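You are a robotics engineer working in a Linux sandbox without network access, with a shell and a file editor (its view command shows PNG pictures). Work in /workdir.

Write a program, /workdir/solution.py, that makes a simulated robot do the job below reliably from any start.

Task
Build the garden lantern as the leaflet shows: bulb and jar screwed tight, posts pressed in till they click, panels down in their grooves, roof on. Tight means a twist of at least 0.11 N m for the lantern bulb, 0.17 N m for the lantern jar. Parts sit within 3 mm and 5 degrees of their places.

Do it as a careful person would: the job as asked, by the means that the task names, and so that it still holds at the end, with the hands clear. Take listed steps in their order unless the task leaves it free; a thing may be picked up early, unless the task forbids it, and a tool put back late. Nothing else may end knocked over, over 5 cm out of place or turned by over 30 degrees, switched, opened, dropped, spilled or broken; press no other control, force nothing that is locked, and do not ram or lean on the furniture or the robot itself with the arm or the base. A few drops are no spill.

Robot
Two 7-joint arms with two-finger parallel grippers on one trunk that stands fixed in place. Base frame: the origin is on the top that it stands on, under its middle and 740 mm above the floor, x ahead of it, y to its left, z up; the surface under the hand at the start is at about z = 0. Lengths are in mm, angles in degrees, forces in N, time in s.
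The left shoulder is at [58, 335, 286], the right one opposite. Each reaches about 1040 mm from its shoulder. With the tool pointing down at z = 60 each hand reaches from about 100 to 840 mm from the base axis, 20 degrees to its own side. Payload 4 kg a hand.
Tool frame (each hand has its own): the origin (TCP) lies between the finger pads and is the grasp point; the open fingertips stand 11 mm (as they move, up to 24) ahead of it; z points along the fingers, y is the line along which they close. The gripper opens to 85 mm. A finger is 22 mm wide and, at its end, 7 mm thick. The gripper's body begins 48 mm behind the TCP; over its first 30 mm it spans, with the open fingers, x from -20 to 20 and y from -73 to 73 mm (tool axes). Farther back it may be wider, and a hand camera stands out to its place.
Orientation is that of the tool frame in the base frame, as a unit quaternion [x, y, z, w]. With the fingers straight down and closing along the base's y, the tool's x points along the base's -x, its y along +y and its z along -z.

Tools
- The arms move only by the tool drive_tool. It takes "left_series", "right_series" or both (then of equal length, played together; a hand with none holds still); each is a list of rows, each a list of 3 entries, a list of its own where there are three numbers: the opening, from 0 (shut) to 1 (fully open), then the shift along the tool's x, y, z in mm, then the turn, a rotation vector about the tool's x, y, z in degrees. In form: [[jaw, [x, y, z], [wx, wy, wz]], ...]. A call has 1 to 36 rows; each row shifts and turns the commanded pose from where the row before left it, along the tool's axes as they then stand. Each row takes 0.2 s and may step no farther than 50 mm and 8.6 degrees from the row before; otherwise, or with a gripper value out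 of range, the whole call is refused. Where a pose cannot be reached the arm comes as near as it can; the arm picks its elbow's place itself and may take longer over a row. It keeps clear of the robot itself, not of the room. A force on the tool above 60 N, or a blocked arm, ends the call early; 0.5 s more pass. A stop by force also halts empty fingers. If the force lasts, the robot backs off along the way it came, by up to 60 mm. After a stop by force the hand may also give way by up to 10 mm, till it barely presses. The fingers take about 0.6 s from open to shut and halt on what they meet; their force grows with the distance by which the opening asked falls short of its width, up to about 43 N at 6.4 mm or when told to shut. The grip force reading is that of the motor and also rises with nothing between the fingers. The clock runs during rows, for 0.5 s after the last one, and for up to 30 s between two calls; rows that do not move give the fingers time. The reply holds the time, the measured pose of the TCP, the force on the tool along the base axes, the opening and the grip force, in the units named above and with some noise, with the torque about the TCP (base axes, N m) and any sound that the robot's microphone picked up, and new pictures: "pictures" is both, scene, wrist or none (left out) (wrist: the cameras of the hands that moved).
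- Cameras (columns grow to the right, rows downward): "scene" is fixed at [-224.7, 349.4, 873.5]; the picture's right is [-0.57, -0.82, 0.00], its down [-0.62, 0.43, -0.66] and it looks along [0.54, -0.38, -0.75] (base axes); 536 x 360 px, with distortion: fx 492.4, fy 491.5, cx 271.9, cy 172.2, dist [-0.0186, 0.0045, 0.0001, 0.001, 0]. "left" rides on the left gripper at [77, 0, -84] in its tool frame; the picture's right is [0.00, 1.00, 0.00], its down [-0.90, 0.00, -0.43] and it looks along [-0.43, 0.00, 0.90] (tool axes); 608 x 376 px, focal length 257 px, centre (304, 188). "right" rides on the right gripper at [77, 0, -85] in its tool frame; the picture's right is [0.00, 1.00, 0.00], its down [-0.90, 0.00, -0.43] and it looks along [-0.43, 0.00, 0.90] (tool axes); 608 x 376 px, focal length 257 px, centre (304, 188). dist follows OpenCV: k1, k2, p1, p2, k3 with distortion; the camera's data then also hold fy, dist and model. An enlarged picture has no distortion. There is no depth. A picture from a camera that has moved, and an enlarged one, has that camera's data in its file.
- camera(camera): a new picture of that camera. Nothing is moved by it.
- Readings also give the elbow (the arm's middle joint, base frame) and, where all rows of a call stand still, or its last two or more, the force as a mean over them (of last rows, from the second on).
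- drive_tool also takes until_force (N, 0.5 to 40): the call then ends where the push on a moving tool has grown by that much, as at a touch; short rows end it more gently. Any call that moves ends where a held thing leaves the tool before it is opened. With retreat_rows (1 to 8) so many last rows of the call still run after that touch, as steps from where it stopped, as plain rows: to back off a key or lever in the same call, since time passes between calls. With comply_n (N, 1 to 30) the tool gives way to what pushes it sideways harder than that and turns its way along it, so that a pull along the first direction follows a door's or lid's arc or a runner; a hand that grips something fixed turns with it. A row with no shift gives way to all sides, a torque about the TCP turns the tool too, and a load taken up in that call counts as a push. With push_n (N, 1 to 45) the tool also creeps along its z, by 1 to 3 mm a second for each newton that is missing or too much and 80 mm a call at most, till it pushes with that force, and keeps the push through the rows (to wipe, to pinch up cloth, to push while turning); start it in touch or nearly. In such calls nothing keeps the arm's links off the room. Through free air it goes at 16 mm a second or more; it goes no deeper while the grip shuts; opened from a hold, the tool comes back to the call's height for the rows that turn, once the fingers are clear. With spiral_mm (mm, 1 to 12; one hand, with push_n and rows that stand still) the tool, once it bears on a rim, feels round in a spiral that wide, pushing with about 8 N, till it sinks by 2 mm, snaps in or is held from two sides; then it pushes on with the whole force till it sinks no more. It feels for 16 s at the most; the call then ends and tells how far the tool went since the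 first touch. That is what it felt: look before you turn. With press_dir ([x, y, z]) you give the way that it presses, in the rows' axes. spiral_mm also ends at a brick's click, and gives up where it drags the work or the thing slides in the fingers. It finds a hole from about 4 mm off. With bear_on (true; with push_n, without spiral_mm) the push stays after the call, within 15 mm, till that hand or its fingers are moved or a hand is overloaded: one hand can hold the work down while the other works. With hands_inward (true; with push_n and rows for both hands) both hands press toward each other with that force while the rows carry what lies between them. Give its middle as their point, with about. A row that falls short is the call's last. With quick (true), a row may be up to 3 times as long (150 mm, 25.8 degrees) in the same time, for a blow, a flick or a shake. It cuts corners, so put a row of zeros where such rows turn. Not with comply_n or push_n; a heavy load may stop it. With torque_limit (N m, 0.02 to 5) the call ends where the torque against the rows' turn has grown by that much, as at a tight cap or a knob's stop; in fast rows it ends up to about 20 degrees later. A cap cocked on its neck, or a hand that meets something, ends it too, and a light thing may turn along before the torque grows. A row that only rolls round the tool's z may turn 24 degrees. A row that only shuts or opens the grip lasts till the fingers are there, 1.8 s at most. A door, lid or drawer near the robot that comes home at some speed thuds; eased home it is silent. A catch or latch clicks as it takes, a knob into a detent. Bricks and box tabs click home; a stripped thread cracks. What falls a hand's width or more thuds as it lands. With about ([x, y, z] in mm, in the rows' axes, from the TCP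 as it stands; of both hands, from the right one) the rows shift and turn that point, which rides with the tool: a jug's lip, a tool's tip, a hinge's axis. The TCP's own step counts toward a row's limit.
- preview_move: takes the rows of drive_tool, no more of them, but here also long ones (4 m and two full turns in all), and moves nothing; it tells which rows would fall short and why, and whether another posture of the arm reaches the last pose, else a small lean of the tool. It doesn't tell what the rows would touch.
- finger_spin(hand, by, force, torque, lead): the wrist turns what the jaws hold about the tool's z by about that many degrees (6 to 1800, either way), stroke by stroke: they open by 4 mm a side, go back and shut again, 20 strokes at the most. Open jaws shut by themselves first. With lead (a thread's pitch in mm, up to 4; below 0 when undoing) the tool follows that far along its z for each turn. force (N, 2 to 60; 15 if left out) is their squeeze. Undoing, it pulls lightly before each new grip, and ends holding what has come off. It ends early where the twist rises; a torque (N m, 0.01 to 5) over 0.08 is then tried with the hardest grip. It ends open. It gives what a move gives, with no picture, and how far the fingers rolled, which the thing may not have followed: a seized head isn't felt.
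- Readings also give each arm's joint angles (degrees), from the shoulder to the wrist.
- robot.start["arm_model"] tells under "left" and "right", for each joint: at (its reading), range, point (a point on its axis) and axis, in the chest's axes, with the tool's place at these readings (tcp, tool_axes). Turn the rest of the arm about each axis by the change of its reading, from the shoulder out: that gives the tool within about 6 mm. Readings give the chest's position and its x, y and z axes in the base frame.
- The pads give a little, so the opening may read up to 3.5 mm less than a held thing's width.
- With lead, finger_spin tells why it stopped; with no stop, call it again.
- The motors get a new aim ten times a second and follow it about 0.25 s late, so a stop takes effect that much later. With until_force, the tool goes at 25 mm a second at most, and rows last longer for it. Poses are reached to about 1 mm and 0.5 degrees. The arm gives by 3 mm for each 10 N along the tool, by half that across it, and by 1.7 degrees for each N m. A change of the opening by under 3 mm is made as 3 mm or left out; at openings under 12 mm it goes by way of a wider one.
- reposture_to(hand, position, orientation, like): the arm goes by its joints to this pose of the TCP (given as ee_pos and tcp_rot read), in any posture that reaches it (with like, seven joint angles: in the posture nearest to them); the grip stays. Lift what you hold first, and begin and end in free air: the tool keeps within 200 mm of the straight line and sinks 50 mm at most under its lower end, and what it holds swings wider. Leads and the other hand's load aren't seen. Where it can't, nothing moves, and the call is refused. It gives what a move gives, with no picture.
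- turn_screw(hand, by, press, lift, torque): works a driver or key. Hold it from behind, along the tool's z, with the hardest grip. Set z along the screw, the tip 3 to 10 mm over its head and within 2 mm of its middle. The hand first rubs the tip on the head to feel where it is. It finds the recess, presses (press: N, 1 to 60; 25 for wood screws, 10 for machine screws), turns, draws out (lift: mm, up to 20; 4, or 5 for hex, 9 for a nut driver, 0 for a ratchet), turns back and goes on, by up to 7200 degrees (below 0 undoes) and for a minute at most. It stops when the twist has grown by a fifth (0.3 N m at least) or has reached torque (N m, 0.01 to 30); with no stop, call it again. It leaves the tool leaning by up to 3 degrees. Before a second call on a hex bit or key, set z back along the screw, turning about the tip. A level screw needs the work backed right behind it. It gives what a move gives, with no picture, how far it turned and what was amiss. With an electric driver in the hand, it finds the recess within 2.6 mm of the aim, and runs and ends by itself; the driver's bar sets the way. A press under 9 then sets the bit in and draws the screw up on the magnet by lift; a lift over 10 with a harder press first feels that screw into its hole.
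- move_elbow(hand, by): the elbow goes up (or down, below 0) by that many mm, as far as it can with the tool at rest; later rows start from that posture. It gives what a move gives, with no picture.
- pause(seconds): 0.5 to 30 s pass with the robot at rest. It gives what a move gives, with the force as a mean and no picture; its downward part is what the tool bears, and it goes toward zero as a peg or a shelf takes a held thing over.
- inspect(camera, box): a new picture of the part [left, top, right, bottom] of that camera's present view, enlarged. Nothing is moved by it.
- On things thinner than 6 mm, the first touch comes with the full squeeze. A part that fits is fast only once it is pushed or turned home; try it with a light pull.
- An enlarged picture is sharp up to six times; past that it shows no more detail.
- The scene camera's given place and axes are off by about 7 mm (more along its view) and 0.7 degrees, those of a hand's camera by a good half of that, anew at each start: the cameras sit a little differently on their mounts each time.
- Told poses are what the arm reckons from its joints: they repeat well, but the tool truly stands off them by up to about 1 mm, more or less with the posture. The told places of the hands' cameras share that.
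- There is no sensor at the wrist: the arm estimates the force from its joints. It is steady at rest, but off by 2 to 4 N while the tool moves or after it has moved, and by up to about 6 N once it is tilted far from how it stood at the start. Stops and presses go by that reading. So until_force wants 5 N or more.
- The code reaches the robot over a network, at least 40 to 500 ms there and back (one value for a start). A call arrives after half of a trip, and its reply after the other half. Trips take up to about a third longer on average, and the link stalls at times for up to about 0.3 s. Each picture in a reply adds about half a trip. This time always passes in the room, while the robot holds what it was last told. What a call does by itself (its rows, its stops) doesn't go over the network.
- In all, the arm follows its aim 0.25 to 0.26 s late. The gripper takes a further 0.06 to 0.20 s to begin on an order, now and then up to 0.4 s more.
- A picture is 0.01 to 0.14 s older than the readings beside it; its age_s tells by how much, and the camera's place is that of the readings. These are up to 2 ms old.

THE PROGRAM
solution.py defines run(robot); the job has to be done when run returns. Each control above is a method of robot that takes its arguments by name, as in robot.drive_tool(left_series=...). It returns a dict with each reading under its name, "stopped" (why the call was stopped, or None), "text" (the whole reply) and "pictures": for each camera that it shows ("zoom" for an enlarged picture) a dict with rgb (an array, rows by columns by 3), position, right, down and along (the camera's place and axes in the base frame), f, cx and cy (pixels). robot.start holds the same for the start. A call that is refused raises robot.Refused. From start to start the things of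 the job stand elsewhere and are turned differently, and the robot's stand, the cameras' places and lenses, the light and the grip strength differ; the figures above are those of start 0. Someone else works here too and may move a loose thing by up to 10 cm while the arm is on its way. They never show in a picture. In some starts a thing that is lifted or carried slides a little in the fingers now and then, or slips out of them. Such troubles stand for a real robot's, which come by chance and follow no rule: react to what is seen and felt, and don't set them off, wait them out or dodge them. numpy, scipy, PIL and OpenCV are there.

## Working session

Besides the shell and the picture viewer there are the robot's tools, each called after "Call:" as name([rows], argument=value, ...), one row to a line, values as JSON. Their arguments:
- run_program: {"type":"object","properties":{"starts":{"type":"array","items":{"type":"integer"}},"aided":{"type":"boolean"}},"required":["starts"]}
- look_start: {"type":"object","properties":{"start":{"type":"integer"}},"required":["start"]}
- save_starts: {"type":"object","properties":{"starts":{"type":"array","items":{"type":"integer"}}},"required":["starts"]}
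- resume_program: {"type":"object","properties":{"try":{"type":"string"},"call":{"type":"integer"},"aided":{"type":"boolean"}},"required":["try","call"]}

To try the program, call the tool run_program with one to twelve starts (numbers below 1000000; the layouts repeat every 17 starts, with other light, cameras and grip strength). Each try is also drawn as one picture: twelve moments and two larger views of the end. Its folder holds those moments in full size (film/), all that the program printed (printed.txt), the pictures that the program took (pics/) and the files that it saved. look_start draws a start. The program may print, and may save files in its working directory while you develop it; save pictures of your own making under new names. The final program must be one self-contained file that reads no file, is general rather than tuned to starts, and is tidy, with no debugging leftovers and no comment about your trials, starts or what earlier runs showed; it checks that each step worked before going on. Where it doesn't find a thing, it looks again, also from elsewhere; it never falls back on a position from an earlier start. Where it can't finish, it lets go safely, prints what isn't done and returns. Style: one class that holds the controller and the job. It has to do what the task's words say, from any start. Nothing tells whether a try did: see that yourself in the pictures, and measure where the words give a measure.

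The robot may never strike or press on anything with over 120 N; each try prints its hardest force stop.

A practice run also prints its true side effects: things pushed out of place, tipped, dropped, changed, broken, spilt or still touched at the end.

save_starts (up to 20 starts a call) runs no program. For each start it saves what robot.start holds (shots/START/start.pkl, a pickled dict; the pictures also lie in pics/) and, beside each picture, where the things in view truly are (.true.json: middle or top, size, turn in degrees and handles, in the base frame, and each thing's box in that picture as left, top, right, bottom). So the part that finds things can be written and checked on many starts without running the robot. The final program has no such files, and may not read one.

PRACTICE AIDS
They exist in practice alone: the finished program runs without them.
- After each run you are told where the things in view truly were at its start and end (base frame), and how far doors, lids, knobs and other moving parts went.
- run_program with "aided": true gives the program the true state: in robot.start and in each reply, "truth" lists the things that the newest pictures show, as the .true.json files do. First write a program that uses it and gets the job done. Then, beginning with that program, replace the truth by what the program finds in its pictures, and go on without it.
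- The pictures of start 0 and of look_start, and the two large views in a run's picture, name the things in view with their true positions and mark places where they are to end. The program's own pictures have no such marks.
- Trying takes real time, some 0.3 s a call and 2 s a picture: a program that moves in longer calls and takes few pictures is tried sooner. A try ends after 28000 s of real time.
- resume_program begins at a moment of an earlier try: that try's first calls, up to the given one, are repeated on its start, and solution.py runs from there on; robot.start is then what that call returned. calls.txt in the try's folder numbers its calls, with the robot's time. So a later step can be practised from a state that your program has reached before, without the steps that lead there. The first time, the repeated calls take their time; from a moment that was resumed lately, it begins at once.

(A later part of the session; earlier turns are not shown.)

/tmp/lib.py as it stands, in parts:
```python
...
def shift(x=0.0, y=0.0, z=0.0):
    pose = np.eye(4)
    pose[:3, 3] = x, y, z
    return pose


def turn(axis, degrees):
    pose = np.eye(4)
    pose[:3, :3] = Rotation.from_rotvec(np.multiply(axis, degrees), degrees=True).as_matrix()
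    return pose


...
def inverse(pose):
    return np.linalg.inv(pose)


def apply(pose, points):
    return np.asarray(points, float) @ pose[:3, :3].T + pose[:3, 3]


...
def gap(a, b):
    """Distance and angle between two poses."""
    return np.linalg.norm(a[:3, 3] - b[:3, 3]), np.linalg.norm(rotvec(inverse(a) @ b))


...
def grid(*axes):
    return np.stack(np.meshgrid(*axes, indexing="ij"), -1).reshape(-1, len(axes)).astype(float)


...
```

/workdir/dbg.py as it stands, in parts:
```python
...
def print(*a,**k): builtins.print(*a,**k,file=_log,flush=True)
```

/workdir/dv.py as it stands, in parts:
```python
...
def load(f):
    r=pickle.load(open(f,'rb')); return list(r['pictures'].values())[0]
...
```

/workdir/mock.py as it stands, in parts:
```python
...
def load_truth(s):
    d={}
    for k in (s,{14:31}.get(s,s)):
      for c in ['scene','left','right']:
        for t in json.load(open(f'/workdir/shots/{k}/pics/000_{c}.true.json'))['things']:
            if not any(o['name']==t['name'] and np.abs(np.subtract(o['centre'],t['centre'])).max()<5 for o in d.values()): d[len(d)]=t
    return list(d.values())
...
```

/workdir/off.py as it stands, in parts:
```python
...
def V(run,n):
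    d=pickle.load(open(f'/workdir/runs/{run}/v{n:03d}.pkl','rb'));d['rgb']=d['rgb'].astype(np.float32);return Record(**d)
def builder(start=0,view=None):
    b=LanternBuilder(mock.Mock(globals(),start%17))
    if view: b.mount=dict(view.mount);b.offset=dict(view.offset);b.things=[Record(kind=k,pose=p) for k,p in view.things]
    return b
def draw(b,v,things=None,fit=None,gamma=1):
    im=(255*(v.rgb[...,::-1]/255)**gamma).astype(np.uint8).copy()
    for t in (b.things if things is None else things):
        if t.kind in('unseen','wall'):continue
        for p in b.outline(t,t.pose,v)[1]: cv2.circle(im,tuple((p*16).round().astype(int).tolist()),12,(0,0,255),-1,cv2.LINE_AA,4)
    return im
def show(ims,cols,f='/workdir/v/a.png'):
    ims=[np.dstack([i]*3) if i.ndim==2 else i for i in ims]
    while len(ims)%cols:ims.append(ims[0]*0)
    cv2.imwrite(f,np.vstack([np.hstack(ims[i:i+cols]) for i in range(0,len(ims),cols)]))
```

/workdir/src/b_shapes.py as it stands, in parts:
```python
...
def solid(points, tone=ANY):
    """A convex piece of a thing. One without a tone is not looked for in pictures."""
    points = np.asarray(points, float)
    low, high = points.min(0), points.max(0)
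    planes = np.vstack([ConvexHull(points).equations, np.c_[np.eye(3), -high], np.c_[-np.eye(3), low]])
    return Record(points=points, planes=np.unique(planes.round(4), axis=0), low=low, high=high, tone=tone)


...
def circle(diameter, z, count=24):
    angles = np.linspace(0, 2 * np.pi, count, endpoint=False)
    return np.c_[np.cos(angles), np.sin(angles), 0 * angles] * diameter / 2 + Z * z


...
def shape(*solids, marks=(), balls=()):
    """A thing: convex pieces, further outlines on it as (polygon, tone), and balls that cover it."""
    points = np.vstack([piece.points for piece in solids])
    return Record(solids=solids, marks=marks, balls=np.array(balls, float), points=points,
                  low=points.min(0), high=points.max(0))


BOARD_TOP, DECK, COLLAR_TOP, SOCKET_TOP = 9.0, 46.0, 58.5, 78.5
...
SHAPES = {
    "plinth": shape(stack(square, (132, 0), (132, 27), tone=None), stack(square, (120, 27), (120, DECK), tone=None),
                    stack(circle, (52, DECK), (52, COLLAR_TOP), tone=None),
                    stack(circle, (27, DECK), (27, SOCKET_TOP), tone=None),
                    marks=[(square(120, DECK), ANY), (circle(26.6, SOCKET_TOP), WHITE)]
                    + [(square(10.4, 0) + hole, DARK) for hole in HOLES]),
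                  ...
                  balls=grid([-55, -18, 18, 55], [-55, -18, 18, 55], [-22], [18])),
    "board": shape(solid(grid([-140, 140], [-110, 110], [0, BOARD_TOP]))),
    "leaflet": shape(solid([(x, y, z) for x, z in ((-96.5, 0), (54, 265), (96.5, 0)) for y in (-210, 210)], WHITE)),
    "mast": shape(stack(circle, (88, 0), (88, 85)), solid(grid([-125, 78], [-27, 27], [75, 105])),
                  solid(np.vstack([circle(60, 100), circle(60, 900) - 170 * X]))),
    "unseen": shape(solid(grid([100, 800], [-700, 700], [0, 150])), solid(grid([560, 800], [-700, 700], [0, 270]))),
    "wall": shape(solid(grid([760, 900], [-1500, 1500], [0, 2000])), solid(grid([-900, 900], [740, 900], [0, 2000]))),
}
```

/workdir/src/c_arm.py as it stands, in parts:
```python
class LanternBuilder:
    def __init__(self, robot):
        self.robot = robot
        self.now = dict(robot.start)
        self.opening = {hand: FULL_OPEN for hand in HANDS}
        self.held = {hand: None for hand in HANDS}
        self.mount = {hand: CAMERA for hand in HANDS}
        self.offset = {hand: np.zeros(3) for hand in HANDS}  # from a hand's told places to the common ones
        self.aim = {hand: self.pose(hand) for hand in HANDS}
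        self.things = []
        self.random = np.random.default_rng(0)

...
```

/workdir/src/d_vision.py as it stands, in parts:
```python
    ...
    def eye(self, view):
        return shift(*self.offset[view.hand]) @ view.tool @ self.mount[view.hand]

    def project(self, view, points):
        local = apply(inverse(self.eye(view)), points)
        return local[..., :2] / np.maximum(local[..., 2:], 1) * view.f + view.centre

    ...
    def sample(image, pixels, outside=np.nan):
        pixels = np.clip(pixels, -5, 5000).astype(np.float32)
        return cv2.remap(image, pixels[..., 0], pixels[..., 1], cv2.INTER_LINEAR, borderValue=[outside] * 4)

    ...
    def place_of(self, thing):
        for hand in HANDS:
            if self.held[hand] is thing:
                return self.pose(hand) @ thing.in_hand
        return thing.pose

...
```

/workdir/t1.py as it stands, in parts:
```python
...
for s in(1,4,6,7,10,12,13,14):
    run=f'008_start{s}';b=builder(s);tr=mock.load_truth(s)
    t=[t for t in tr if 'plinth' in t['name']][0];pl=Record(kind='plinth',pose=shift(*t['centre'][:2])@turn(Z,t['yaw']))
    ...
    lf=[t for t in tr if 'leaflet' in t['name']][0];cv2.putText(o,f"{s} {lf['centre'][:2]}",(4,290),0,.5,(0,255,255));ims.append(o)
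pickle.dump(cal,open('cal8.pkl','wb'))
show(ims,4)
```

View /workdir/v/a.png

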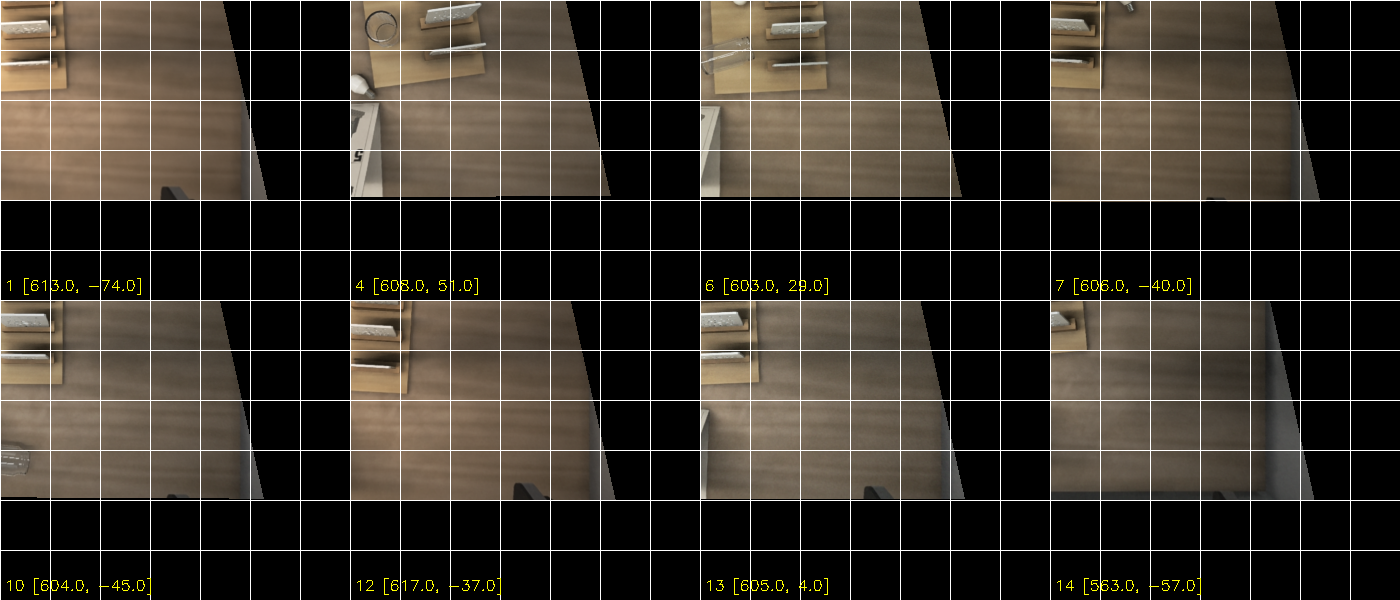

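View /workdir/v/b.png

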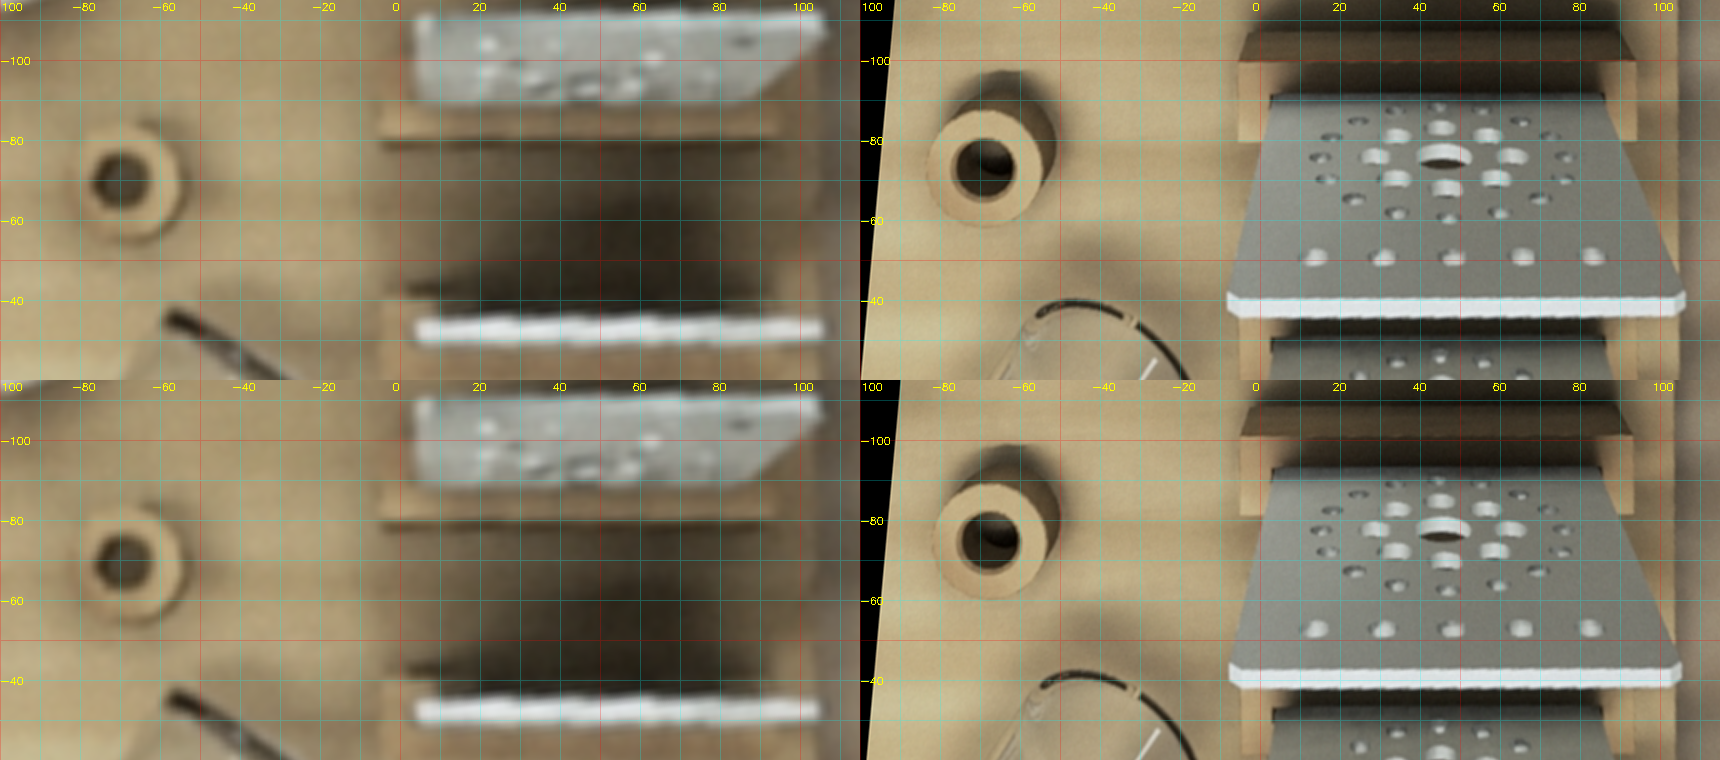

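```bash
cd /workdir; python - <<'E'
s=open('src/b_shapes.py').read()
s=s.replace('''    "board": shape(solid(grid([-140, 140], [-110, 110], [0, BOARD_TOP]))),
''','''    "board": shape(solid(grid([-140, 140], [-110, 110], [0, BOARD_TOP]))),
    "racks": shape(*[solid(grid([x - 11, x + 11], [-5, 95], [BOARD_TOP, 31])) for x in (-90, -30, 30, 90)],
                   solid(np.vstack([circle(29, BOARD_TOP), circle(29, 25)]) - [70, 70, 0])),
    "stands": shape(*[solid(grid([-108, -82], [y - 13, y + 13], [BOARD_TOP, 28])) for y in (-81, -27, 27, 81)]),
''')
s=s.replace('''"wall": shape(solid(grid([760, 900], [-1500, 1500], [0, 2000])), solid(grid([-900, 900], [740, 900], [0, 2000]))),
}''','''"wall": shape(solid(grid([125, 300], [-1500, 1500], [0, 2000])), solid(grid([-1500, 300], [680, 900], [0, 2000]))),
}

LYING = turn(Y, -90)  # the thing's x points up
FLAT = turn(X, 90)  # the thing's y points up


def resting(cue, cut, height, band, spread, posture=np.eye(4), turns=360):
    """A way for a thing to rest: the cue that shows it, the height at which its section is looked for, the height of
    its origin, the width of free space round it, how exact a find is, and the turn after which it looks the same."""
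    return Record(cue=cue, cut=cut, pose=shift(z=height) @ posture, band=band, spread=spread, turns=turns)


RESTS = {
    "plinth": [resting("foreign", 44, 0, 14, [4, 4, 1, 0.2, 0.2, 3], turns=90)],
    "leaflet": [resting("foreign", 4, 0, 20, [8, 8, 1, 0.2, 0.2, 1.5])],
    "board": [resting("board", 8, 0, 16, [5, 5, 0.5, 0.1, 0.1, 2], turns=180)],
    "roof": [resting("dark", 19, 44.5, 12, [4, 4, 2, 4, 4, 3], turns=90)],
    "post": [resting("dark", 134, 76.5, 10, [3, 3, 1, 0.7, 0.7, 15], turns=90),
             resting("dark", 12, 12, 8, [5, 3, 5, 3, 3, 5], LYING)],
    "panel": [resting("pale", 119, 65, 8, [4, 2, 1, 0.7, 0.7, 3], turns=180),
              resting("pale", 7, 7, 10, [4, 5, 4, 3, 3, 3], FLAT, 180)],
    "bulb": [resting("white", 20, 20, 8, [5, 3, 4, 8, 8, 0.01], LYING)],
    "jar": [resting("glass", 30, 30, 10, [5, 3, 4, 5, 2, 0.01], LYING),
            resting("glass", 97, 52, 10, [3, 3, 5, 1, 1, 0.01], turns=1)],
}''')
open('src/b_shapes.py','w').write(s)
E
cat > src/e_find.py <<'E'

    # ---------------------------------------------------------------- finding things on the table

    def cover(self, view, kinds):
        """The pixels of a view that known things of these kinds take up; of a board, only its rim."""
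        mask = np.zeros(view.rgb.shape[:2], np.uint8)
        for thing in self.things:
            for piece in SHAPES[thing.kind].solids if thing.kind in kinds else ():
                corners = np.clip(self.project(view, apply(self.place_of(thing), piece.points)), -2e4, 2e4)
                hull = cv2.convexHull(corners.astype(np.int32))
                cv2.polylines(mask, [hull], True, 1, 11 if thing.kind == "board" else 7)
                if thing.kind != "board":
                    cv2.fillConvexPoly(mask, hull, 1)
        depths = apply(inverse(self.eye(view)), view.robot[:, :3])[:, 2]
        for ball, depth in zip(view.robot[depths > 60], depths[depths > 60]):
            cv2.circle(mask, self.project(view, ball[:3]).astype(int).tolist(), int(ball[3] * view.f / depth), 1, -1)
        return mask > 0

    def cue(self, view, name, wood):
        """How much each pixel looks like the named stuff, from 0 to 1, or NaN where something else is in the way."""
        def ramp(values, low, high):
            return np.clip((values - low) / (high - low), 0, 1)

        rgb = cv2.GaussianBlur(view.rgb, (0, 0), 0.6)
        tint = (rgb[..., 0] - rgb[..., 2]) / (rgb[..., 0] + rgb[..., 2] + 10) - wood
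        light = rgb.mean(2) / np.median(rgb.mean(2)[np.abs(tint) <= max(0.02, np.percentile(np.abs(tint), 2))])
        neutral = ramp(tint, -0.035, -0.07)
        screens = ()
        if name == "foreign":
            cue = np.maximum(neutral, ramp(tint, 0.12, 0.16))
        elif name == "board":
            cue = ramp(cv2.GaussianBlur(tint, (0, 0), 1.5), 0.018, 0.04)
            cue[ndimage.binary_dilation((neutral > 0.2) | (light < 0.7), iterations=3)] = np.nan
        elif name == "glass":
            grey = view.rgb.mean(2)
            detail = np.abs(grey - cv2.medianBlur(grey.astype(np.uint8), 9) - 0.5) / (grey + 30)
            cue = cv2.dilate(ramp(cv2.GaussianBlur(detail, (0, 0), 0.8), 0.008, 0.03), np.ones((3, 3)))
            screens = set(SHAPES) - {"wall", "unseen", "jar"}
        else:
            cue = neutral * {"dark": ramp(light, 0.95, 0.8), "pale": ramp(light, 0.6, 0.85),
                             "white": ramp(light, 1.1, 1.35)}[name]
            screens = ("plinth", "leaflet", "mast", "roof") + {"dark": ("panel",), "pale": ("post",),
                                                               "white": ("panel", "post")}[name]
        cue[self.cover(view, screens)] = np.nan
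        return cue.astype(np.float32)

    @staticmethod
    def template(kind, rest, yaw):
        """A resting thing's section in cells of 2 mm: weights for where its cue shows and for the band round it."""
        points = []
        for piece in SHAPES[kind].solids[:1] if kind == "bulb" else SHAPES[kind].solids:
            corners = apply(turn(Z, yaw) @ rest.pose, piece.points) - Z * rest.cut
            over, under = corners[corners[:, 2] > 0, None], corners[None, corners[:, 2] <= 0]
            points.append((over + (under - over) * over[..., 2:] / (over - under)[..., 2:]).reshape(-1, 3)[:, :2] / 2)
        half = int(np.abs(np.vstack(points)).max() + rest.band / 2 + 3)
        inside = np.zeros((2 * half + 1,) * 2, np.uint8)
        for section in filter(len, points):
            cv2.fillConvexPoly(inside, cv2.convexHull(((section[:, ::-1] + half) * 16).astype(np.int32)), 1, shift=4)
        away = ndimage.distance_transform_edt(1 - inside) * 2
        band = (away > 2) & (away <= rest.band + 2)
        if rest.cue == "glass":
            inside = inside & ~ndimage.binary_erosion(inside, iterations=2)
        return (inside / inside.sum()).astype(np.float32), (band / band.sum()).astype(np.float32)

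    def candidates(self, kind, rest, views, count):
        """Where on the table the views agree best on a thing's section: (score, pose), best first."""
        cells = grid(np.arange(0, 720, 2), np.arange(-620, 620, 2), [rest.cut]).reshape(360, 620, 3)
        layers = []
        for view in views:
            same = np.concatenate([each.rgb[::6, ::6] for each in self.survey + views if each.hand == view.hand])
            wood = np.median((same[..., 0] - same[..., 2]) / (same[..., 0] + same[..., 2] + 10))
            layers.append(self.sample(self.cue(view, rest.cue, wood), self.project(view, cells)))
        witnesses = np.isfinite(layers).sum(0)
        mean = np.nansum(layers, 0) / np.maximum(witnesses, 1)
        agreed = mean if rest.cue in ("glass", "board") else (np.fmin.reduce(layers) + mean ** 3) / 2
        present = np.where(witnesses > 0, agreed, 0.3 if kind in ("board", "leaflet") else 0.1).astype(np.float32)
        best, yaws = np.full(present.shape, -1.0), np.zeros(present.shape)
        radius = np.abs(apply(rest.pose, SHAPES[kind].points)[:, :2]).max()
        for yaw in np.arange(0, rest.turns, np.clip(400 / radius, 3, 15)):
            if kind == "leaflet" and 30 < yaw < 330:
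                continue  # it faces the robot
            inside, band = self.template(kind, rest, yaw)
            score = cv2.filter2D(present, -1, inside - band, borderType=cv2.BORDER_CONSTANT)
            yaws[score > best] = yaw
            best = np.maximum(best, score)
        peaks = np.argwhere((best == ndimage.maximum_filter(best, 17)) & (best > 0.12))
        peaks = sorted(map(tuple, peaks), key=lambda cell: -best[cell])[:count]
        return [(best[cell], shift(*cells[cell][:2]) @ turn(Z, yaws[cell]) @ rest.pose) for cell in peaks]

    def fit_either_end(self, thing, guess, views, spread):
        """Like fit; a long thing that lies is also tried the other way round."""
        guesses = [guess]
        if thing.kind != "panel" and abs(guess[2, 2]) < 0.7:
            guesses.append(guess @ turn(X, 180) @ shift(z=-20 * (thing.kind == "bulb")))
        return max((self.fit(thing, each, views, spread) for each in guesses), key=lambda fit: fit.score)

    def find(self, kind, views, count=1):
        """Looks for things of a kind that are not known yet, and adds up to count of them to the known things."""
        finds = []
        for rest in RESTS[kind]:
            for score, pose in self.candidates(kind, rest, views, 3 + count + len(self.all_of(kind))):
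                thing = Record(kind=kind, pose=pose, fitted=False)
                fit = self.fit_either_end(thing, pose, views, rest.spread)
                thing.pose, thing.belief = fit.pose, score * fit.score
                thing.dbg = (round(float(score), 2), round(fit.score, 2))  #DBG
                finds.append(thing)
        added = []
        self.dbg = finds  #DBG
        for thing in sorted(finds, key=lambda each: -each.belief):
            is_new = all(gap(thing.pose, other.pose)[0] > (150 if kind == "board" else 25) for other in self.all_of(kind))
            if is_new and thing.belief > 0.1 and len(added) < count:
                added.append(thing)
                self.things.append(thing)
        return added

    def all_of(self, kind):
        return [thing for thing in self.things if thing.kind == kind]
E
sed -i 's/^        self.things = \[\]$/        self.things = []\n        self.survey = []/' src/c_arm.py
cat > t2.py <<'E'
from off import *
import sys
cal=pickle.load(open('cal8.pkl','rb'));ims=[]
for s in map(int,sys.argv[1:]):
    run=f'008_start{s}';b=builder(s);tr=mock.load_truth(s);b.mount=cal[s]
    vs=[V(run,n) for n in range(1,9)];b.things=[Record(kind='mast',pose=np.eye(4))];t0=time.time()
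    print('==',s)
    for kind,n in(('plinth',1),('leaflet',1),('board',2),('roof',1),('post',4),('panel',4),('bulb',1),('jar',1)):
        if kind=='roof':
            for t in b.all_of('board'):
                p=t.pose@turn(Z,180*(t.pose[0,0]<0));b.things.append(Record(kind='racks' if p[1,3]>0 else 'stands',pose=p))
        f=b.find(kind,vs,n)
        T=np.array([t['centre'] for t in tr if t['name'].endswith(kind)]);k=2 if kind in('plinth','leaflet','board') else 3
        print('  ',kind,[(round(float(np.linalg.norm(T[:,:k]-t.pose[:k,3],axis=1).min()),1),*t.dbg) for t in f],'| next',[t.dbg for t in sorted(b.dbg,key=lambda t:-t.belief) if not any(t is g for g in f)][:1],'%.0fs'%(time.time()-t0))
    ims+=[draw(b,vs[i]) for i in(1,3,5)]
show(ims[:9],3)
E
python t2.py 1 4 10
```

```text
== 1
   plinth [(0.2, 0.76, 0.79)] | next [(0.82, 0.2)] 1s
   leaflet [(0.2, 0.82, 0.79)] | next [(0.38, 0.1)] 1s
   board [(1.3, 0.72, 0.67), (2.0, 0.61, 0.72)] | next [(0.4, 0.55)] 2s
   roof [(1.9, 0.92, 0.82)] | next [] 3s
   post [(1.4, 0.63, 0.9), (3.4, 0.57, 0.83), (24.9, 0.14, 0.72)] | next [(0.21, 0.32)] 4s
   panel [(2.5, 0.7, 0.8), (2.3, 0.7, 0.79), (2.2, 0.73, 0.7), (137.3, 0.64, 0.29)] | next [(0.24, 0.48)] 5s
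   bulb [(0.3, 0.71, 0.7)] | next [(0.71, 0.61)] 6s
   jar [(2.9, 0.52, 0.59)] | next [(0.32, 0.26)] 7s
== 4
   plinth [(0.7, 0.79, 0.76)] | next [(0.79, 0.22)] 1s
   leaflet [(0.1, 0.8, 0.74)] | next [(0.38, 0.09)] 1s
   board [(2.1, 0.73, 0.77), (0.1, 0.67, 0.67)] | next [(0.53, 0.51)] 2s
   roof [(1.5, 0.95, 0.69)] | next [] 3s
   post [(6.1, 0.52, 0.74), (3.5, 0.56, 0.54), (3.9, 0.55, 0.51), (3.7, 0.5, 0.45)] | next [(0.2, 0.22)] 4s
   panel [(1.8, 0.84, 0.98), (2.7, 0.87, 0.89), (2.0, 0.85, 0.88), (1.4, 0.7, 0.97)] | next [(0.65, 0.36)] 5s
   bulb [(2.1, 0.72, 0.66)] | next [(0.72, 0.66)] 6s
   jar [(3.3, 0.6, 0.72)] | next [(0.29, 0.38)] 7s
== 10
   plinth [(1.3, 0.8, 0.9)] | next [(0.86, 0.19)] 1s
   leaflet [(1.1, 0.78, 0.88)] | next [(0.38, 0.09)] 1s
   board [(1.9, 0.7, 0.77), (1.5, 0.6, 0.71)] | next [(0.44, 0.51)] 2s
   roof [(3.9, 0.93, 0.75)] | next [] 3s
   post [(1.8, 0.49, 0.89), (1.0, 0.49, 0.85), (4.5, 0.59, 0.71)] | next [(0.25, 0.36)] 4s
   panel [(2.6, 0.92, 0.84), (2.4, 0.82, 0.87), (2.4, 0.86, 0.82), (2.4, 0.62, 0.87)] | next [(0.55, 0.25)] 5s
   bulb [(3.1, 0.69, 0.71)] | next [(0.69, 0.71)] 6s
   jar [(13.5, 0.47, 0.54)] | next [(0.24, 0.56)] 8s
```

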